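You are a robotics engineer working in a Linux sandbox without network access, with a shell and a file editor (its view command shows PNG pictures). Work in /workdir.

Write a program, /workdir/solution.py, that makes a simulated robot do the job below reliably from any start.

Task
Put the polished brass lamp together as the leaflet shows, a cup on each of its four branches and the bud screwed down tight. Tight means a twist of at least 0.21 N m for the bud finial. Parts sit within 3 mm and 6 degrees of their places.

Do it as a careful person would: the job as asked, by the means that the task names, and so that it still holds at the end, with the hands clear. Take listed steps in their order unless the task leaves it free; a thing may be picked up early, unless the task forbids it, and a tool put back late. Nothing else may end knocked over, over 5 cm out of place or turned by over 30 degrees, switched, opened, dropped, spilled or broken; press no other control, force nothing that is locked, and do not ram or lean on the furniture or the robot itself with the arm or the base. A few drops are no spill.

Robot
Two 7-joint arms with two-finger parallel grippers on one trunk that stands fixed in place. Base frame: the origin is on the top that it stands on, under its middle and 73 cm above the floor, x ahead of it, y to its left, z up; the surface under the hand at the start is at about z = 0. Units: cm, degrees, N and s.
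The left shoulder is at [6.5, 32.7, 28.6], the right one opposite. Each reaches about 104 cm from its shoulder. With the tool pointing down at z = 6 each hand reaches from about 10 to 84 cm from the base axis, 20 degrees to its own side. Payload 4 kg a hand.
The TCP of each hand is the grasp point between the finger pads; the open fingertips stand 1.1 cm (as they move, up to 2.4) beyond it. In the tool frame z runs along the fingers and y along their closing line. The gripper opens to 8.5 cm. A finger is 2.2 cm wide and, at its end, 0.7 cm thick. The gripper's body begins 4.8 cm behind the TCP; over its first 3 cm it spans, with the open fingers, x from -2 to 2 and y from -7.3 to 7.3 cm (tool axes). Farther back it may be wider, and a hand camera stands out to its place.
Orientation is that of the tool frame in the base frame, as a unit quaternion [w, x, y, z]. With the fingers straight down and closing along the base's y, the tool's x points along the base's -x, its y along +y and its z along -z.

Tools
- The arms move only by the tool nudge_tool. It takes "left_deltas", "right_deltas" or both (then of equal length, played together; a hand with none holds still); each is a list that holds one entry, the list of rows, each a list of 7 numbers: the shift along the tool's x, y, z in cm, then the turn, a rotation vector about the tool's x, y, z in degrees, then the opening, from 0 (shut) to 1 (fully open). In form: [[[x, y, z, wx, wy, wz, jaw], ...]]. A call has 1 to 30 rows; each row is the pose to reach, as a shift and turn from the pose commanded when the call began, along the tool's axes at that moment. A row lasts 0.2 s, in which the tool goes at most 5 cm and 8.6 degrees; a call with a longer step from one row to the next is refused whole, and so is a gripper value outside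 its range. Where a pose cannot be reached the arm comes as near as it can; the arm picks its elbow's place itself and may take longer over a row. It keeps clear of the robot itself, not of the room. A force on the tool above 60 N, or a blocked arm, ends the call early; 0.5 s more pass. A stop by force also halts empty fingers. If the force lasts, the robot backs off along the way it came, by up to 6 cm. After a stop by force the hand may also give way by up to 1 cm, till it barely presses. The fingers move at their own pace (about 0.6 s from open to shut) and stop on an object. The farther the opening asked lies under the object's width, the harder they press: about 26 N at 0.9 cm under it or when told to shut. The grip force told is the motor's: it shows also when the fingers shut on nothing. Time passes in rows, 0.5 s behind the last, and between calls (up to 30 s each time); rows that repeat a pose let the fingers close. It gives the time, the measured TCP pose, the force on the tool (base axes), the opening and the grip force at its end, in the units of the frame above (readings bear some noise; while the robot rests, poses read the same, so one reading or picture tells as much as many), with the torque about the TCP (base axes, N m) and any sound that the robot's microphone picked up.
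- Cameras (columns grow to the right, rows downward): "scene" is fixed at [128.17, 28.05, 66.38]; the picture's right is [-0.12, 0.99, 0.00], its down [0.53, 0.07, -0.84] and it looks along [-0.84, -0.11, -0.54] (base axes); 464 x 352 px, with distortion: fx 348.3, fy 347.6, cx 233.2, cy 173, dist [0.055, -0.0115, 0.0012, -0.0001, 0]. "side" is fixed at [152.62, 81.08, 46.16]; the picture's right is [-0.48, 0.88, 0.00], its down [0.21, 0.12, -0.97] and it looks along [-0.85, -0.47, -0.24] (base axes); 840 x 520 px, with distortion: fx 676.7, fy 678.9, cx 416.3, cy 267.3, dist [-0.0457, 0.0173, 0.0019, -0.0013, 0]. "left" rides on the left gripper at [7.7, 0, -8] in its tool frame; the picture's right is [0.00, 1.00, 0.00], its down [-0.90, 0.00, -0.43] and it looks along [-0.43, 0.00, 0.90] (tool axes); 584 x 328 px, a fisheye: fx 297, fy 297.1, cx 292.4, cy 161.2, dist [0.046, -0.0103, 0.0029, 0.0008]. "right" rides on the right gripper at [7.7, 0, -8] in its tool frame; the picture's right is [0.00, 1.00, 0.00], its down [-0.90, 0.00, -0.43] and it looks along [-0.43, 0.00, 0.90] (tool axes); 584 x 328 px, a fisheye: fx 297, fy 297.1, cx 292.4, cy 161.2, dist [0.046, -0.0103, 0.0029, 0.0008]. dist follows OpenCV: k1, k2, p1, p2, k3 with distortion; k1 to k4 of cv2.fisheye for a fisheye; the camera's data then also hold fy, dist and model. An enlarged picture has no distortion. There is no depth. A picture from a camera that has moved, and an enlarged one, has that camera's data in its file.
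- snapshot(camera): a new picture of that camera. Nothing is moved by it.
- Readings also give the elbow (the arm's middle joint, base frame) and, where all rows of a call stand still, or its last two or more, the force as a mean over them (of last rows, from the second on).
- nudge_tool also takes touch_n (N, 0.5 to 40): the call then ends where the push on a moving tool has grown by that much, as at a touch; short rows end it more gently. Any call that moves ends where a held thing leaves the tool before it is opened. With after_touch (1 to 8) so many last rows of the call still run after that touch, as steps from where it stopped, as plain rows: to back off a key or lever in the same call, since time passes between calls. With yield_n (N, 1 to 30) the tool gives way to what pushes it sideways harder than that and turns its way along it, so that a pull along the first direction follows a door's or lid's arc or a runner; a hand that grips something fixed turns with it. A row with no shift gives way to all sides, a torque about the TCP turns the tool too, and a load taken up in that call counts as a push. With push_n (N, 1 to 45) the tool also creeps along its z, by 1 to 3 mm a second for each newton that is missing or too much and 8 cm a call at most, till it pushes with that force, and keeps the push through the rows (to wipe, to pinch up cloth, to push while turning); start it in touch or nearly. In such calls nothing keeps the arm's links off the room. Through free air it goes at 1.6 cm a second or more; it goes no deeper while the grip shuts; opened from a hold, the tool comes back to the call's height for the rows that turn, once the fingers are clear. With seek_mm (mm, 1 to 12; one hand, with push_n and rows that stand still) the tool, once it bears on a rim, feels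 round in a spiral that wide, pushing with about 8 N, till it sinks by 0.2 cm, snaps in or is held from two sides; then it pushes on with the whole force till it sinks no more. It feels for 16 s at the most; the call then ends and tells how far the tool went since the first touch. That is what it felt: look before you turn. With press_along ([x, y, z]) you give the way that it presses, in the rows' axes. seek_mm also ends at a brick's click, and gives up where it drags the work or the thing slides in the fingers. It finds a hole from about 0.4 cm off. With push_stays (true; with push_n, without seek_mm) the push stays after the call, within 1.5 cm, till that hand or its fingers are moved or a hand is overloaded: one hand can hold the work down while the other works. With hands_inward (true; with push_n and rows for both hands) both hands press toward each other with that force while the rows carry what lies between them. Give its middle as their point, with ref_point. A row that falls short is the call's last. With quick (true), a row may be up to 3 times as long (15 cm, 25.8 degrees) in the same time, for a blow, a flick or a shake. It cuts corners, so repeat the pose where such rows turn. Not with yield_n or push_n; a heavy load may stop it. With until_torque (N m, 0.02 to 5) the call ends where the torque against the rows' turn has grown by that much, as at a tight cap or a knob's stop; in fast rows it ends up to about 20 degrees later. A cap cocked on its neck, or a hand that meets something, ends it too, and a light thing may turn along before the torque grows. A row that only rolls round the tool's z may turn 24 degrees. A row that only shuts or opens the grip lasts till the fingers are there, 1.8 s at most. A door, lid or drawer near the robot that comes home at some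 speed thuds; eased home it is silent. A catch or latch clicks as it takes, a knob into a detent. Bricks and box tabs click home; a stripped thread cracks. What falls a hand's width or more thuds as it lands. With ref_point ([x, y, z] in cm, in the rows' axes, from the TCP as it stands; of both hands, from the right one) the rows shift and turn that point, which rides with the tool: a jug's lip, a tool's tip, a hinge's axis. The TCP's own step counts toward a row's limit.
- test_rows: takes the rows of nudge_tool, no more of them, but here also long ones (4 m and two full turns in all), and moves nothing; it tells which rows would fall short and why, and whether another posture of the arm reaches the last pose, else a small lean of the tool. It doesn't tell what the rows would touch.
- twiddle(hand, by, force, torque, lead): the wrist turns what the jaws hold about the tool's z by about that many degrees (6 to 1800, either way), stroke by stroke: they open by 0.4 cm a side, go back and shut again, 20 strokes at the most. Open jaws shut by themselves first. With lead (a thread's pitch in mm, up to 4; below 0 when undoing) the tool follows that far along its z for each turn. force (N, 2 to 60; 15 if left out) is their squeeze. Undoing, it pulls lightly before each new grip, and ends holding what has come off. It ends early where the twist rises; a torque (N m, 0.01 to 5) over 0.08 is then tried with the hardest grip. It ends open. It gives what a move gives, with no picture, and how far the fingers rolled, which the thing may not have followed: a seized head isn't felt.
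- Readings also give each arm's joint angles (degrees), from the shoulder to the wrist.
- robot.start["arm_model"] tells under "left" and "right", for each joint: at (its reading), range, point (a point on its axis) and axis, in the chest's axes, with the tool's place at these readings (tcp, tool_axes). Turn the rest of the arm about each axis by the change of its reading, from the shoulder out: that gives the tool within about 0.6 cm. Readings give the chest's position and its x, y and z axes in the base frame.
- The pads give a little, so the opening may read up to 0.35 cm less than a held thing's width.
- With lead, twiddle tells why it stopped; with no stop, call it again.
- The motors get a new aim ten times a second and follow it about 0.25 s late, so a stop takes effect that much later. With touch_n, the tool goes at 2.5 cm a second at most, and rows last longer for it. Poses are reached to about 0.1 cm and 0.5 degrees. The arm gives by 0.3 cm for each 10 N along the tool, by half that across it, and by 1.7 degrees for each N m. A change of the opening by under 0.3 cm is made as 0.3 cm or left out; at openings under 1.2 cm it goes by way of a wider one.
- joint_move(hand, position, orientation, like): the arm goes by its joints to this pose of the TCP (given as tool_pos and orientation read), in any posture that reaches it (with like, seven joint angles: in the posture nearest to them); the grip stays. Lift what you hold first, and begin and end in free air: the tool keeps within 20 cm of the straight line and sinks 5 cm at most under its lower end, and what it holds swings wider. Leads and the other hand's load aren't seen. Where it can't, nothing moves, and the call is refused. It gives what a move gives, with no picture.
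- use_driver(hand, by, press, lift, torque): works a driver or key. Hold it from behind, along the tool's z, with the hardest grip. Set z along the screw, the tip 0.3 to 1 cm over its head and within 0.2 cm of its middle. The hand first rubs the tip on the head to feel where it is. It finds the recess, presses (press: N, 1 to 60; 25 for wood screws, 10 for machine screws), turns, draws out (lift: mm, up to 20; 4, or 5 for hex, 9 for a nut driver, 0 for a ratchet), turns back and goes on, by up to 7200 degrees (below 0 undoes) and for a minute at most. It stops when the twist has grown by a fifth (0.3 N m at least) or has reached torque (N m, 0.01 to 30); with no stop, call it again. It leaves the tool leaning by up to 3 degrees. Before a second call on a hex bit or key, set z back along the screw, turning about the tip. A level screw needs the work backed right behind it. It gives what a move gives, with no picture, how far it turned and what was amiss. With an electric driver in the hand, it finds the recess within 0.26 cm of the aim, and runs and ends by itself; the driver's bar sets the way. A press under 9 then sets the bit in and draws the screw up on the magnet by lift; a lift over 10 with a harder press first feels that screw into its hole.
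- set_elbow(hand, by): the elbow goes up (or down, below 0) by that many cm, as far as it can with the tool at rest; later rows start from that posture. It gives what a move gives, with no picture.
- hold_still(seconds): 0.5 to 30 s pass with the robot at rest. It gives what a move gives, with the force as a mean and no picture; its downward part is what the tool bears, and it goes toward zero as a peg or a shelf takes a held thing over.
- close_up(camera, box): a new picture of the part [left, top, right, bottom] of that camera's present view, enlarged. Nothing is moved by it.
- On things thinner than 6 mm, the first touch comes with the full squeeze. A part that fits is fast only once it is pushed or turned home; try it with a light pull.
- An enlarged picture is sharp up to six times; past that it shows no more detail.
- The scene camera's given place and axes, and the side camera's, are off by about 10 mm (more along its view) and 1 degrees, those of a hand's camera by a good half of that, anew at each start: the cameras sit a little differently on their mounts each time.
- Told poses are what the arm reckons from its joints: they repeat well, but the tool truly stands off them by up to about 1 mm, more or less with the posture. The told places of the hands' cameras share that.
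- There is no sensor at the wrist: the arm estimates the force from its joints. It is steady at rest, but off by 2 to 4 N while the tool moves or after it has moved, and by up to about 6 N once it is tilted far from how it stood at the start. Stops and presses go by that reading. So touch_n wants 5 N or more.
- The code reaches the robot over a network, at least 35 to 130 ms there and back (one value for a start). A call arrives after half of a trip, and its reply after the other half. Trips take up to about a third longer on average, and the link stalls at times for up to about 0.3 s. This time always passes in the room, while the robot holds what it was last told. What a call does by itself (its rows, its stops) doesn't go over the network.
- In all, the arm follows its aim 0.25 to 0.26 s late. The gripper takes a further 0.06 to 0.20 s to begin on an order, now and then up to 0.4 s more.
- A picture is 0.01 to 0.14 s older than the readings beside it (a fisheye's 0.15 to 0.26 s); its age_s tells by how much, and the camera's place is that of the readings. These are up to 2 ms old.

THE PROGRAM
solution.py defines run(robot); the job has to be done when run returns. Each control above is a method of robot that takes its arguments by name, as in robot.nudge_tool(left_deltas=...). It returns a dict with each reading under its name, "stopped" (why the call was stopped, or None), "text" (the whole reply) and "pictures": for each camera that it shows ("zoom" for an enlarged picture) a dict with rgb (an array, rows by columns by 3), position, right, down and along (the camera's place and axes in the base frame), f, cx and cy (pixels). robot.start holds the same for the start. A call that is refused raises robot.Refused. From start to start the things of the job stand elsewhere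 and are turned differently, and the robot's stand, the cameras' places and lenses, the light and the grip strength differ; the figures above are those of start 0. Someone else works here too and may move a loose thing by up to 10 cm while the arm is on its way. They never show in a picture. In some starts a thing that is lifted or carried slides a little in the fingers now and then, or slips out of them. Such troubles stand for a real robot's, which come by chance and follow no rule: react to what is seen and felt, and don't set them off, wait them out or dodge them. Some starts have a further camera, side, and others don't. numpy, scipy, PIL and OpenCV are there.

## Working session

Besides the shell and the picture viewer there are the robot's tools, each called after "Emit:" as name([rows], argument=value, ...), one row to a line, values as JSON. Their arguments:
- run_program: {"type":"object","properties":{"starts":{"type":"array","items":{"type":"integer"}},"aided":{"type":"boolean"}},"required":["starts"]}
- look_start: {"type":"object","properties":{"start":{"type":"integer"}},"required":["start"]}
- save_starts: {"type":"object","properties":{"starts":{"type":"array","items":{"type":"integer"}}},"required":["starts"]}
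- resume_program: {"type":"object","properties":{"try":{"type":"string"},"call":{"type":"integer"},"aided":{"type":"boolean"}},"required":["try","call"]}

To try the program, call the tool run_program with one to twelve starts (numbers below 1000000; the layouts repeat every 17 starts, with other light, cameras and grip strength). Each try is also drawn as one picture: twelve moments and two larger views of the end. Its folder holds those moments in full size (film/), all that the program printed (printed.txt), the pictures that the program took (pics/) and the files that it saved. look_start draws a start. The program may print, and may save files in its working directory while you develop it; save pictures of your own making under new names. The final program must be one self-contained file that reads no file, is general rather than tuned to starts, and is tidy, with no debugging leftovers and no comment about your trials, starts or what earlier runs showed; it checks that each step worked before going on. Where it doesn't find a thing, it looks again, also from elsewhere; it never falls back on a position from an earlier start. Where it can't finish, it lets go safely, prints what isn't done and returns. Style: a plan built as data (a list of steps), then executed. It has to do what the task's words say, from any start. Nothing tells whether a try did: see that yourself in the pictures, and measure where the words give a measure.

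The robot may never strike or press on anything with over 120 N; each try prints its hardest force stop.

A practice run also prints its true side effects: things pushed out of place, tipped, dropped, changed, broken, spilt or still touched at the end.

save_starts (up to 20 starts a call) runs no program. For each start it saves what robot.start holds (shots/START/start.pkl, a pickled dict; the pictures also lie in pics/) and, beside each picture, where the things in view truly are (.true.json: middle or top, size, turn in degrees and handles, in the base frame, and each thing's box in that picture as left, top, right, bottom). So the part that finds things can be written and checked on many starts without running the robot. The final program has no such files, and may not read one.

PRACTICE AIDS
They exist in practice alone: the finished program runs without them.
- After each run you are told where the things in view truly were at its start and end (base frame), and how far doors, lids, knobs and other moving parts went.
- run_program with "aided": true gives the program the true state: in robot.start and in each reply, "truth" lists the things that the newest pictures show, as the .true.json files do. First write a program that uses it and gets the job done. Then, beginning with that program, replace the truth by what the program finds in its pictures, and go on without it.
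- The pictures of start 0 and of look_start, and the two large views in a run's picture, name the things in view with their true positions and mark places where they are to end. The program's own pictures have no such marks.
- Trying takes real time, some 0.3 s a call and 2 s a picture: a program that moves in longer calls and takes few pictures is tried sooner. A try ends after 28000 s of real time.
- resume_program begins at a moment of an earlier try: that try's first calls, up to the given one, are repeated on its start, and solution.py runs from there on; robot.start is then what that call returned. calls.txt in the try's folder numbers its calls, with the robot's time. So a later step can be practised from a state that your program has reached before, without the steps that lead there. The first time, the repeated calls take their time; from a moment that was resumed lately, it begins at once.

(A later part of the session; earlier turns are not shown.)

View /workdir/w/m.png

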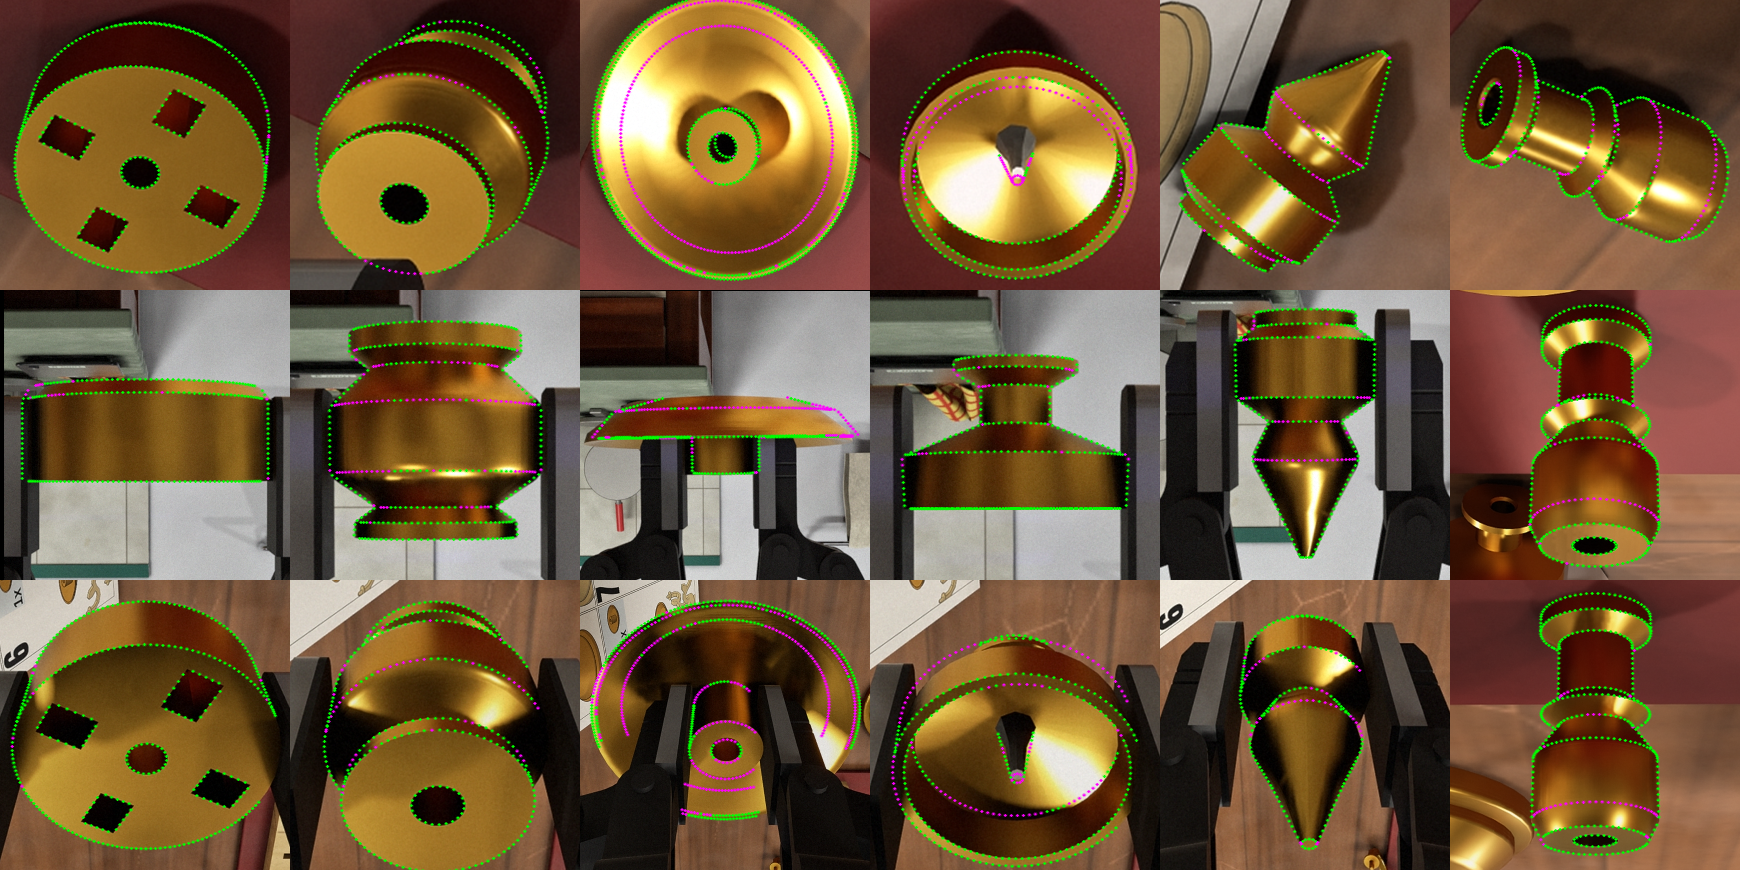

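```bash
cd /workdir; ls; ls src w runs; wc -l src/*.py w/*.py
```

```text
pics
runs
shots
solution.py
src
start0
w
runs:
002_start5
003_start5
004_start5
005_start6
006_start6
008_start8

src:
a_base.py
b_shapes.py
c_parts.py
d_vision.py
explib.py

w:
_all.py
ba.py
ba5.pkl
dev.py
e1.py
e2.py
e3.py
e4.py
m.png
m2.png
mont.py
mount8.pkl
sides0.png
sides1.png
sides2.png
t1.py
t2.py
t3.py
   84 src/a_base.py
  168 src/b_shapes.py
   58 src/c_parts.py
  151 src/d_vision.py
   78 src/explib.py
  461 w/_all.py
   50 w/ba.py
   57 w/dev.py
   14 w/e1.py
   14 w/e2.py
   20 w/e3.py
   33 w/e4.py
   13 w/mont.py
   10 w/t1.py
   21 w/t2.py
   44 w/t3.py
 1276 total
```

```bash
cd /workdir; cat src/a_base.py src/b_shapes.py src/c_parts.py
```

```text
"""Put the branched brass lamp together, in the order of its leaflet.

The parts are found by fitting their shapes to the pictures of the hand cameras. Each is gripped in a way that
also suits its seat (if need be after standing it up or passing it to the other hand), measured in the fingers,
lowered by touch, and looked at again before the next step begins. Units: cm, degrees, N.
"""
from dataclasses import dataclass, field
from functools import lru_cache
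from itertools import product

import cv2
import numpy as np
from scipy.spatial.transform import Rotation

X, Y, Z = np.eye(3)


class Trouble(Exception):
    """A step did not work out; the message says how."""


# ---------------------------------------------------------------------------------------------------- poses

def unit(v):
    v = np.asarray(v, float)
    return v / np.maximum(np.linalg.norm(v, axis=-1, keepdims=True), 1e-9)


def frame(axes=np.eye(3), origin=(0, 0, 0)):
    pose = np.eye(4)
    pose[:3, :3], pose[:3, 3] = axes, origin
    return pose


def shift(v):
    return frame(origin=v)


def turn(vector):
    """The pose that turns by a rotation vector."""
    return frame(cv2.Rodrigues(np.radians(np.asarray(vector, float)))[0])


def twist(x):
    """The pose of a shift and a rotation vector."""
    return shift(x[:3]) @ turn(x[3:6])


def untwist(pose):
    return np.r_[pose[:3, 3], Rotation.from_matrix(pose[:3, :3]).as_rotvec(degrees=True)]


def inverse(pose):
    return frame(pose[:3, :3].T, -pose[:3, :3].T @ pose[:3, 3])


def apply(pose, points):
    return np.asarray(points, float) @ pose[:3, :3].T + pose[:3, 3]


def angle(a, b):
    return np.degrees(np.arccos(np.clip(np.sum(unit(a) * unit(b), axis=-1), -1, 1)))


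def apart(a, b):
    """The distance and the angle between two poses."""
    x = untwist(inverse(a) @ b)
    return np.linalg.norm(x[:3]), np.linalg.norm(x[3:])


def tipped(pose, axis, about=(0, 0, 0)):
    """The pose turned the shortest way, about a point of its own, till its z runs along the axis."""
    pivot = apply(pose, about)
    vector = unit(np.cross(pose[:3, 2], axis)) * angle(pose[:3, 2], axis)
    return shift(pivot) @ turn(vector) @ shift(-pivot) @ pose


def between(a, b, step, degrees):
    """Poses on the straight way from a (left out) to b."""
    x = untwist(inverse(a) @ b)
    count = int(max(np.linalg.norm(x[:3]) / step, np.linalg.norm(x[3:]) / degrees)) + 1
    return [a @ twist(x * k / count) for k in range(1, count + 1)]


# --------------------------------------------------------------------------------------------------- shapes

class Outline:
    """A counter-clockwise polygon with a table of the signed distances to it."""

    def __init__(self, corners):
        self.corners = np.array(corners, float)
        self.sides = np.roll(self.corners, -1, axis=0) - self.corners
        self.normals = unit(self.sides[:, ::-1] * (1, -1))
        size = np.ptp(self.corners, axis=0)
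        self.cell = np.clip(size.max() / 400, 0.02, 0.1)
        self.low = self.corners.min(0) - 3
        filled = np.zeros(((size[::-1] + 6) / self.cell).astype(int), np.uint8)
        cv2.fillPoly(filled, [np.int32((self.corners - self.low) / self.cell * 16)], 1, shift=4)
        self.table = (cv2.distanceTransform(1 - filled, cv2.DIST_L2, 5)
                      - cv2.distanceTransform(filled, cv2.DIST_L2, 5) + 0.5) * self.cell

    def distance(self, a, b):
        a, b = (a - self.low[0]) / self.cell + 0.5, (b - self.low[1]) / self.cell + 0.5
        i, j = np.clip(a, 0, self.table.shape[1] - 1), np.clip(b, 0, self.table.shape[0] - 1)
        return self.table[j.astype(int), i.astype(int)] + np.maximum(abs(a - i), abs(b - j)) * self.cell

    def walk(self, step):
        """Evenly spaced points of the rim, and the side that each lies on."""
        counts = np.ceil(np.linalg.norm(self.sides, axis=1) / step).astype(int)
        side = np.repeat(np.arange(len(counts)), counts)
        share = np.concatenate([(np.arange(n) + 0.5) / n for n in counts])
        return self.corners[side] + share[:, None] * self.sides[side], side


class Piece:
    """A simple solid. Its creases are rows of a point, the tangent and the normals of the two faces."""

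    def place(self, pose, skin, creases, brass):
        self.pose, self.back, self.brass = pose, inverse(pose), brass
        self.skin, self.creases = apply(pose, skin), creases
        self.middle = (skin.min(0) + skin.max(0)) / 2
        self.radius = np.linalg.norm(skin - self.middle, axis=1).max() + 0.2

    def distance(self, points):
        return self.own_distance(apply(self.back, points))

    def contours(self, eye):
        return np.zeros((0, 4, 3))

    def edges(self, eye):
        """Edges that face the eye: point, tangent, outward direction, and whether the solid ends there."""
        eye = apply(self.back, eye)
        facing = np.einsum("nkj,nj->nk", self.creases[:, 2:], eye - self.creases[:, 0]) > 0
        contours = self.contours(eye)
        rows = np.concatenate([self.creases[facing.any(1)], contours])
        rim = np.r_[~facing.all(1)[facing.any(1)], np.ones(len(contours), bool)]
        axes = self.pose[:3, :3].T
        return apply(self.pose, rows[:, 0]), rows[:, 1] @ axes, unit(rows[:, 2] + rows[:, 3]) @ axes, rim

    def hides(self, points, eye, margin):
        """Which of the points lie behind this piece as seen from the eye."""
        points, eye = apply(self.back, points), apply(self.back, eye)
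        rays = unit(eye - points)
        nearest = np.sum((self.middle - points) * rays, axis=1)
        half = np.sqrt(np.maximum(self.radius ** 2 - np.sum((self.middle - points) ** 2, axis=1) + nearest ** 2, 0))
        first, last = np.maximum(nearest - half, 0.1), np.minimum(nearest + half, np.linalg.norm(eye - points, axis=1))
        hidden = last > first
        reach = first[hidden, None] + (last - first)[hidden, None] * np.linspace(0, 1, 32) ** 1.3
        probes = points[hidden, None] + reach[..., None] * rays[hidden, None]
        hidden[hidden] = self.own_distance(probes).min(1) < margin
        return hidden


class Lathe(Piece):
    """A turned solid about z; its profile is a list of (radius, height) from the bottom outward and up."""

    def __init__(self, profile, pose=np.eye(4), step=0.22, brass=True):
        self.profile = Outline(profile)
        self.section = Outline([(r or -2, z) for r, z in profile])
        self.line, self.side = self.profile.walk(step)
        on_face = self.line[:, 0] > 0
        self.line, self.side = self.line[on_face], self.side[on_face]
        normals, creases = self.profile.normals, []
        for (r, z), before, after in zip(profile, np.roll(normals, 1, axis=0), normals):
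            if r > 0 and before @ after < 0.94:
                out = self.spokes(r, step)
                creases.append(np.stack([r * out + z * Z, np.cross(Z, out), before[0] * out + before[1] * Z,
                                         after[0] * out + after[1] * Z], axis=1))
        skin = np.concatenate([r * self.spokes(r, step) + z * Z for r, z in [*self.line, *profile]])
        self.place(pose, skin, np.concatenate(creases), brass)

    @staticmethod
    def spokes(radius, step):
        a = np.linspace(0, 2 * np.pi, max(12, int(2 * np.pi * radius / step)), endpoint=False)
        return np.c_[np.cos(a), np.sin(a), 0 * a]

    def own_distance(self, p):
        return self.section.distance(np.hypot(p[..., 0], p[..., 1]), p[..., 2])

    def contours(self, eye):
        (r, z), (nr, nz) = self.line.T, self.profile.normals[self.side].T
        with np.errstate(divide="ignore", invalid="ignore"):
            cosine = (nr * r - nz * (eye[2] - z)) / (nr * np.hypot(eye[0], eye[1]))
        keep = np.tile(np.flatnonzero((abs(cosine) < 0.98) & (nr > 0)), 2)
        a = np.arctan2(eye[1], eye[0]) + np.arccos(cosine[keep]) * np.repeat([1, -1], len(keep) // 2)
        out = np.c_[np.cos(a), np.sin(a), 0 * a]
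        r, z, nr, nz = (v[keep, None] for v in (r, z, nr, nz))
        return np.stack([r * out + z * Z, nr * Z - nz * out, nr * out + nz * Z, nr * out + nz * Z], axis=1)


class Prism(Piece):
    """A counter-clockwise polygon in x and z, drawn out evenly to both sides along y."""

    def __init__(self, corners, thickness, pose=np.eye(4), step=0.22, brass=True):
        self.section, self.half = Outline(corners), thickness / 2
        line, side = self.section.walk(step)
        rim, along, out, corner, normal = (np.insert(v, 1, 0, axis=1) for v in (
            line, unit(self.section.sides[side]), self.section.normals[side], self.section.corners,
            self.section.normals))
        creases = [np.stack([rim + s * self.half * Y, along, out, 0 * out + s * Y], axis=1) for s in (1, -1)]
        depths = np.linspace(-self.half, self.half, int(thickness / step) + 2)
        sharp = np.sum(normal * np.roll(normal, 1, axis=0), axis=1) < 0.6
        creases += [np.stack([corner + y * Y, 0 * corner + Y, normal, np.roll(normal, 1, axis=0)], axis=1)[sharp]
                    for y in depths[1:-1]]
        grid = np.array(list(product(np.arange(corner[:, 0].min(), corner[:, 0].max(), step), [0],
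                                     np.arange(corner[:, 2].min(), corner[:, 2].max(), step))))
        face = grid[self.section.distance(grid[:, 0], grid[:, 2]) < 0]
        skin = [np.r_[rim, corner] + y * Y for y in depths] + [face + self.half * Y, face - self.half * Y]
        self.place(pose, np.concatenate(skin), np.concatenate(creases), brass)

    def own_distance(self, p):
        return np.maximum(self.section.distance(p[..., 0], p[..., 2]), abs(p[..., 1]) - self.half)


def block(low, high, **options):
    (x0, y0, z0), (x1, y1, z1) = low, high
    return Prism([(x0, z0), (x1, z0), (x1, z1), (x0, z1)], y1 - y0, shift((y0 + y1) / 2 * Y), **options)


class Shape:
    """A rigid thing made of pieces. Marks are loops of further edges on its flat top, such as sockets."""

    def __init__(self, name, *pieces, marks=()):
        self.name, self.pieces = name, pieces
        self.skin = np.concatenate([piece.skin for piece in pieces])
        self.middle = (self.skin.min(0) + self.skin.max(0)) / 2
        self.radius = np.linalg.norm(self.skin - self.middle, axis=1).max()
        self.height = self.skin[:, 2].max()
        self.marks = np.array([(a + (b - a) * share, unit(b - a)) for loop in map(np.array, marks)
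                               for a, b in zip(loop, np.roll(loop, 1, axis=0))
                               for share in np.linspace(0.15, 0.85, 5)]).reshape(-1, 2, 3)

    def distance(self, points):
        return np.min([piece.distance(points) for piece in self.pieces], axis=0)

    def hides(self, points, eye, margin):
        return np.any([piece.hides(points, eye, margin) for piece in self.pieces], axis=0)

    def edges(self, eye):
        """Visible edges: point, tangent, outward direction, and whether brass ends there."""
        found = []
        for piece in self.pieces:
            points, tangents, out, rim = piece.edges(eye)
            found.append((points, tangents, out, rim & piece.brass))
        if len(self.marks) and eye[2] > self.height:
            found.append((self.marks[:, 0], self.marks[:, 1], 0 * self.marks[:, 0] + Z, np.zeros(len(self.marks), bool)))
        points, tangents, out, rim = map(np.concatenate, zip(*found))
        lifted = points + 0.04 * out
        seen = (self.distance(lifted) > 0) & ~self.hides(lifted, eye, 0)
        return points[seen], tangents[seen], out[seen], rim[seen]


# ---------------------------------------------------------------------------------------------------- parts

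BORE = 0.45
SOCKET_RADIUS = 1.95
PIN = np.array([7.3, 0, 2.4])       # where a cup sits, from the top of the branch's tenon


def bored(*outside):
    return Lathe([(BORE, 0), *outside, (BORE, outside[-1][1])])


FOOT = Shape(
    "foot",
    Lathe([(0, 0), (6.78, 0), (6.77, 0.7), (6.11, 1.05), (6.08, 1.37), (4.98, 2.4), (2.4, 3.28), (1.44, 4.35),
           (1.87, 4.8), (1.9, 5.4), (0, 5.4)], step=0.35),
    Lathe([(0, 5.4), (0.395, 5.4), (0.395, 20.02), (0.3, 20.2), (0, 20.2)], step=0.3, brass=False))
STOUT = Shape("stout stem", bored((1.65, 0), (1.65, 0.4), (1.24, 0.75), (2.05, 1.45), (2.05, 2.65), (1.15, 3.4),
                                  (1.55, 3.7), (1.55, 4)))
HUB = Shape("hub", bored((2.7, 0), (3, 0.3), (3, 2.2)), marks=[
    apply(turn(90 * k * Z), [(SOCKET_RADIUS + a * 0.54, b * 0.44, 2.2) for a, b in ((1, 1), (-1, 1), (-1, -1), (1, -1))])
    for k in range(4)])
SLIM = Shape("slim stem", bored((1.2, 0), (1.2, 0.3), (0.8, 0.6), (0.8, 1.9), (1.15, 2.2), (0.8, 2.5), (1.25, 3.3),
                                (1.25, 4.5), (0.95, 5)))
DISH = Shape("dish", bored((2, 0), (3.6, 0.45), (4.3, 1.2), (4.15, 1.25), (3.5, 0.65), (2, 0.3), (1.05, 0.3), (1.05, 2.4)))
BUD = Shape("bud", Lathe([(0, 0), (1.1, 0), (1.1, 0.3), (1.55, 0.6), (1.55, 1.8), (0.75, 2.3), (1.12, 3.05), (0.75, 3.9),
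                          (0.1, 5.2), (0, 5.2)]))
CUP = Shape(
    "cup",
    Lathe([(0, 0), (1.2, 0), (1.2, 0.2), (0.68, 0.5), (0.68, 1.2), (2.1, 1.8), (2.1, 2.8), (1.9, 2.8), (1.9, 2.0),
           (0.4, 1.5), (0, 1.5)]),
    Lathe([(0, 1.5), (0.35, 1.5), (0.1, 2.8), (0, 2.8)], brass=False))
BRANCH = Shape(
    "branch",
    Prism([(-0.35, -1.7), (0.35, -1.7), (0.5, -1.5), (0.5, 0), (-0.5, 0), (-0.5, -1.5)], 0.8),
    Prism([(-0.41, 0), (0.46, 0), (0.49, 0.69), (1.01, 1.26), (1.93, 1.45), (2.83, 0.85), (3.7, -0.18), (5, -0.79),
           (6.44, -0.58), (7.44, 0.55), (7.64, 2.05), (6.94, 2.05), (6.78, 0.8), (6.11, 0.13), (5.1, 0), (4.21, 0.4),
           (3.55, 1.18), (4.34, 1.93), (4.5, 3.25), (3.25, 2.99), (2.58, 1.94), (2.09, 2.25), (0.63, 2), (-0.25, 1.06)], 0.7),
    Lathe([(0, 1.95), (0.4, 1.95), (0.9, 2.2), (0.9, 2.4), (0.28, 2.4), (0.28, 3.2), (0.17, 3.4), (0, 3.4)], shift(PIN[0] * X)))


def fingertip(width):
    """How far the fingertips stand beyond the TCP; they swing forward as they close."""
    return np.sqrt(5.715 ** 2 - (width / 2 - 0.49) ** 2) - 3.25


@lru_cache(maxsize=64)
def fingers(width):
    """Both fingers with their links, in the tool's frame."""
    y, tip = width / 2, fingertip(width)
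    knuckle = (5.7 + 0.141 * width, -5.5 - 0.36 * width)
    pad = [(y, tip), (y, tip - 3.8), (y + 1.3, tip - 3.8), (y + 1.3, tip - 1.1), (y + 1.15, tip - 0.65),
           (y + 0.7, tip - 0.65), (y + 0.7, tip)]
    links = [(y + 0.1, tip - 3.8), (y + 0.1, tip - 4.9), (0.7, -8.4), (knuckle[0] - 1, knuckle[1] - 0.8), knuckle,
             (y + 2.75, tip - 4.4), (y + 1.3, tip - 3.5)]
    return Shape("fingers", *(Prism(corners, thickness, turn(side * Z), step=0.6, brass=False)
                              for side in (90, -90) for corners, thickness in ((pad, 2.2), (links, 3.2))))
```

```bash
cd /workdir; cat src/d_vision.py w/dev.py
```

```text
# --------------------------------------------------------------------------------------------------- seeing

def ramp(x, zero, one):
    return np.clip((x - zero) / (one - zero), 0, 1)


def tints(rgb):
    """Brightness, and the logarithms of green over red and of blue over green."""
    logs = np.log(cv2.GaussianBlur(rgb.astype(np.float32), (0, 0), 0.8) + 6)
    return np.exp(logs[..., 0]) - 6, logs[..., 1] - logs[..., 0], logs[..., 2] - logs[..., 1]


def brassy(rgb):
    """How much each pixel looks like brass: poor in blue, or a glint, or mirroring the red board."""
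    red, green, blue = tints(rgb)
    glint = ramp(red, 238, 250) * ramp(green, -0.1, -0.05)
    mirror = ramp(green, -0.65, -0.85) * ramp(blue, -0.2, -0.35)
    return np.maximum(ramp(blue, -0.48, -0.66), np.maximum(glint, mirror))


class View:
    """An undistorted picture. The camera's pose is the told one times the correction of its mount."""

    def __init__(self, picture, mount, fingers):
        axes = Rotation.from_matrix(np.column_stack([picture[k] for k in ("right", "down", "along")])).as_matrix()
        self.told, self.mount, self.fingers = frame(axes, picture["position"]), mount, fingers
        self.rgb, self.f = picture["rgb"], picture["f"]
        self.centre = np.array([picture["cx"], picture["cy"]]) - 0.5
        self.size = np.array(self.rgb.shape[1::-1])
        logs = np.log(self.rgb.astype(np.float32) + 16)
        layers = [(logs.mean(2) - 2.7) * 88, (logs[..., 1] - logs[..., 0] + 2) * 88,
                  (logs[..., 2] - logs[..., 1] + 2.3) * 88, brassy(self.rgb) * 255]
        self.levels = [cv2.GaussianBlur(np.clip(np.dstack(layers), 0, 255).astype(np.uint8), (0, 0), 0.8)]
        for _ in range(3):
            self.levels.append(cv2.pyrDown(self.levels[-1]))

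    @property
    def pose(self):
        return self.told @ self.mount

    def project(self, points):
        """Pixels of points that are given in the camera's frame."""
        return points[..., :2] / np.maximum(points[..., 2:], 1e-3) * self.f + self.centre

    def pixels(self, points):
        return self.project(apply(inverse(self.pose), points))

    def holds(self, pixels, border=0):
        return np.all((pixels >= border) & (pixels <= self.size - 1 - border), axis=-1)

    def sample(self, pixels, level=0):
        return cv2.remap(self.levels[level], (pixels / 2 ** level).astype(np.float32), None, cv2.INTER_LINEAR,
                         borderMode=cv2.BORDER_REPLICATE).astype(np.float32)


class Probe:
    """Short lines across a shape's expected edges in one view, and the picture's edges along them."""

    def __init__(self, view, shape, relative, reach, screens=()):
        eye = inverse(relative)[:3, 3]
        points, tangents, out, rim = shape.edges(eye)
        at = view.project(apply(relative, points))
        keep = view.holds(at, 4)
        for other, pose in [*screens, view.fingers]:
            there = inverse(pose) @ relative
            keep[keep] = ~other.hides(apply(there, points[keep] + 0.1 * out[keep]), apply(there, eye), 0.05)
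        keep &= abs(np.sum(tangents * unit(eye - points), axis=1)) < 0.95
        self.view, self.points, self.count = view, points[keep], int(keep.sum())
        if not self.count:
            return
        at, rim = at[keep], rim[keep, None]
        along = unit(view.project(apply(relative, self.points + 0.02 * tangents[keep])) - at)
        self.across = along[:, ::-1] * (1, -1)
        outward = view.project(apply(relative, self.points + 0.02 * out[keep])) - at
        self.across *= np.where(np.sum(outward * self.across, axis=1) < 0, -1, 1)[:, None]
        self.at, self.pixel = at, np.median(apply(relative, self.points)[:, 2]) / view.f
        level = int(np.clip(np.log2(max(reach / 12, 0.022) / self.pixel + 1e-9) + 0.3, 0, 3))
        self.grain = self.pixel * 2 ** level
        half = int(reach / self.grain) + 4
        steps = np.arange(-half, half + 1.0)
        lines = at[:, None] + steps[:, None] * self.across[:, None] * 2 ** level
        left, middle, right = (view.sample(lines + s * along[:, None] * 2 ** level, level) for s in (-1.5, 0, 1.5))
        colour = (left + middle + right) / 3
        slope = np.linalg.norm(colour[:, 2:, :3] - colour[:, :-2, :3], axis=2)
        askew = np.linalg.norm(left[:, 1:-1, :3] - right[:, 1:-1, :3], axis=2)
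        before, here, after = slope[:, 1:-3], slope[:, 2:-2], slope[:, 3:-1]
        peak = (here > before) & (here >= after)
        bend = np.where(peak, before - 2 * here + after, -1)
        self.offsets = (steps[3:-3] + 0.5 * peak * (before - after) / bend) * self.grain
        strength = np.maximum(here - askew[:, 2:-2], 0) ** 2
        inside, outside = colour[:, 1:-5, 3] / 255, colour[:, 5:-1, 3] / 255
        fitting = np.where(rim, np.clip(0.6 + 0.6 * (inside - outside), 0.05, 1), 0.7)
        self.weights = peak * strength / (strength + 8 ** 2) * fitting

    def moved(self, relative):
        """How far each edge point goes along its line when the shape takes this pose."""
        return np.sum((self.view.project(apply(relative, self.points)) - self.at) * self.across, axis=1) * self.pixel

    def match(self, moved, spread):
        """For each line the likely place of its edge, and how well the picture bears it out."""
        likely = self.weights * np.exp(-0.5 * ((self.offsets - moved[:, None]) / max(spread, 0.8 * self.grain)) ** 2)
        sharp = likely ** 2
        return np.sum(sharp * self.offsets, axis=1) / (sharp.sum(1) + 1e-12), likely.max(1)


def adjust(sights, leeway, reaches):
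    """Fit unknowns x, about 0 within the leeway, so that the edges of shapes meet those in pictures.

    sights(x) lists (view, shape, its pose in the camera's frame, things that may hide it). Gives x and the
    mean support of the edges, from 0 to 1.
    """
    leeway = np.asarray(leeway, float)
    x, support = np.zeros(len(leeway)), 0.0
    for reach in reaches:
        probes = [Probe(view, shape, relative, reach, screens) for view, shape, relative, screens in sights(x)]
        used = [k for k, probe in enumerate(probes) if probe.count]
        if sum(probe.count for probe in probes) < 12:
            return x, 0.0
        varied = [sights(x + 1e-3 * e) for e in np.eye(len(x))]
        slopes = [np.column_stack([probes[k].moved(v[k][2]) / 1e-3 for v in varied]) for k in used]
        step = np.zeros(len(x))
        for spread in reach * np.array([0.6, 0.45, 0.33, 0.25, 0.2, 0.2]):
            normal, pull, supports = np.diag(leeway ** -2), -x * leeway ** -2, []
            for k, slope in zip(used, slopes):
                place, trust = probes[k].match(slope @ step, spread)
                weight = trust / (trust + 0.25) / (3 * max(spread, probes[k].grain)) ** 2
                normal, pull = normal + (slope.T * weight) @ slope, pull + slope.T @ (weight * place)
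                supports.append(trust)
            step = np.linalg.solve(normal, pull)
        x, support = x + step, np.concatenate(supports).mean()
    return x, support


COARSE, NEAR, FINE = (0.6, 0.45, 0.3, 0.2, 0.12), (0.3, 0.2, 0.12), (0.15, 0.1)
LOOSE = (1, 1, 1, 20, 20, 20)


def fit(views, shape, pose, leeway=LOOSE, reaches=COARSE, screens=()):
    """The pose near this one at which the shape suits the views best, and the support for it."""
    middle = pose @ shift(shape.middle)
    backs = [inverse(view.pose) for view in views]
    hiding = [[(other, back @ place) for other, place in screens] for back in backs]

    def sights(x):
        place = middle @ twist(x) @ shift(-shape.middle)
        return [(view, shape, back @ place, hide) for view, back, hide in zip(views, backs, hiding)]

    x, support = adjust(sights, leeway, reaches)
    return middle @ twist(x) @ shift(-shape.middle), support


import sys, pickle, time, glob, json, os
os.chdir('/workdir')
_src=''.join(open(f).read() for f in sorted(glob.glob('/workdir/src/[a-z]_*.py')))
open('/workdir/w/_all.py','w').write(_src); exec(compile(_src,'/workdir/w/_all.py','exec'))
np.set_printoptions(suppress=True,linewidth=200,precision=3)
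def mkview(p,mount):
    told=frame(Rotation.from_matrix(np.column_stack([p[k] for k in ('right','down','along')])).as_matrix(),p['position'])
    v=View(p,mount,(fingers(round(p['w'],1)),inverse(told@mount)@p['T'])); v.p=p; return v
def draw(view,items,scale=1,crop=None,im=None):
    if im is None: im=view.rgb[:,:,::-1].copy()
    box=(0,0,*view.size)
    if crop:
        sh,pose=items[0]; c=view.pixels(apply(pose,sh.middle)); r=crop*view.f/apply(inverse(view.pose)@pose,sh.middle)[2]; box=(c[0]-r,c[1]-r,2*r,2*r)
    k=scale/box[2] if scale>10 else scale
    M=np.array([[k,0,-box[0]*k],[0,k,-box[1]*k]],float); im=cv2.warpAffine(im,M,(int(round(box[2]*k)),int(round(box[3]*k))),flags=cv2.INTER_CUBIC)
    for sh,pose in items:
        pr=Probe(view,sh,inverse(view.pose)@pose,.12)
        if not pr.count: continue
        pl,tr=pr.match(np.zeros(pr.count),.03)
        for a,t in zip(pr.at,tr): cv2.circle(im,tuple(np.int32((a-box[:2])*k*16)),14,(0,255,0) if t>.2 else (255,0,255),-1,cv2.LINE_AA,4)
    return im
def tile(ims,cols,name='w/m.png'):
    h=max(i.shape[0] for i in ims); w=max(i.shape[1] for i in ims)
    ims=[cv2.copyMakeBorder(i,0,h-i.shape[0],0,w-i.shape[1],0) for i in ims]; ims+=[ims[0]*0]*(-len(ims)%cols)
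    cv2.imwrite(name,np.vstack([np.hstack(ims[k:k+cols]) for k in range(0,len(ims),cols)]))
def calib(views,things,mount,rounds=((1.5,1,.6),COARSE)):
    # things: [(shape,pose,leeway)]
    for reaches in rounds:
        def sights(x):
            m=mount@twist(x[:6]); return [(v,s,inverse(v.told@m)@p@twist(x[6+6*k:12+6*k]),()) for k,(s,p,l) in enumerate(things) for v in views if v.holds(v.pixels(apply(p,s.middle)),-100)]
        x,sup=adjust(sights,[1,1,1,1.5,1.5,1.5]+[a for t in things for a in t[2]],reaches)
        mount[:]=mount@twist(x[:6]); things=[(s,p@twist(x[6+6*k:12+6*k]),l) for k,(s,p,l) in enumerate(things)]
    return things,sup
def reshape(sightings,piece,reach=.2):
    # least-squares shifts of a piece's corners; sightings: (view,shape,pose)
    O=piece.profile if isinstance(piece,Lathe) else piece.section; n=len(O.corners); rows=[];rhs=[];ws=[]
    for v,sh,pose in sightings:
        rel=inverse(v.pose)@pose; pr=Probe(v,sh,rel,reach)
        if not pr.count: continue
        pl,tr=pr.match(np.zeros(pr.count),reach*.4); P=apply(piece.back,pr.points)
        if isinstance(piece,Lathe): q=np.c_[np.hypot(P[:,0],P[:,1]),P[:,2]]; e1=unit(P*[1,1,0]); ok=np.ones(len(P),bool)
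        else: q=P[:,[0,2]]; e1=P*0+X; ok=abs(P[:,1])<piece.half+1e-6
        s=np.clip(np.einsum('nkj,kj->nk',q[:,None]-O.corners,O.sides)/np.maximum((O.sides**2).sum(1),1e-9),0,1); d=np.linalg.norm(q[:,None]-O.corners-s[...,None]*O.sides,axis=2)
        k=d.argmin(1); s=s[np.arange(len(k)),k]; ok&=d.min(1)<1e-3
        def J(e): return np.sum((v.project(apply(rel,pr.points+1e-3*e@piece.pose[:3,:3].T))-pr.at)*pr.across,1)*pr.pixel/1e-3
        j1,j2,j3=J(e1),J(P*0+Z),J(np.sign(P[:,1:2])*Y)
        for i in np.flatnonzero(ok):
            r=np.zeros(2*n+1); r[2*k[i]:2*k[i]+2]+=(1-s[i])*np.array([j1[i],j2[i]]); k2=(k[i]+1)%n; r[2*k2:2*k2+2]+=s[i]*np.array([j1[i],j2[i]])
            if isinstance(piece,Prism): r[-1]=j3[i]
            rows.append(r); rhs.append(pl[i]); ws.append(tr[i]/(tr[i]+.25))
    Jm,b,w=map(np.array,(rows,rhs,ws)); x=np.zeros(2*n+1)
    for it in range(15):
        ww=w/(1+((Jm@x-b)/.025)**2); N=(Jm.T*ww)@Jm; x=np.linalg.solve(N+np.eye(2*n+1)*.5,Jm.T@(ww*b))
    for c,d,m in zip(O.corners,x[:-1].reshape(-1,2),np.diag(N)[:-1].reshape(-1,2)): print('  ',c,'->',(c+d).round(3),m.round())
    if isinstance(piece,Prism): print('   thickness',2*(piece.half+x[-1]))
    return O.corners+x[:-1].reshape(-1,2)
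FLAT=(1,1,.01,.05,.05,.01)
```

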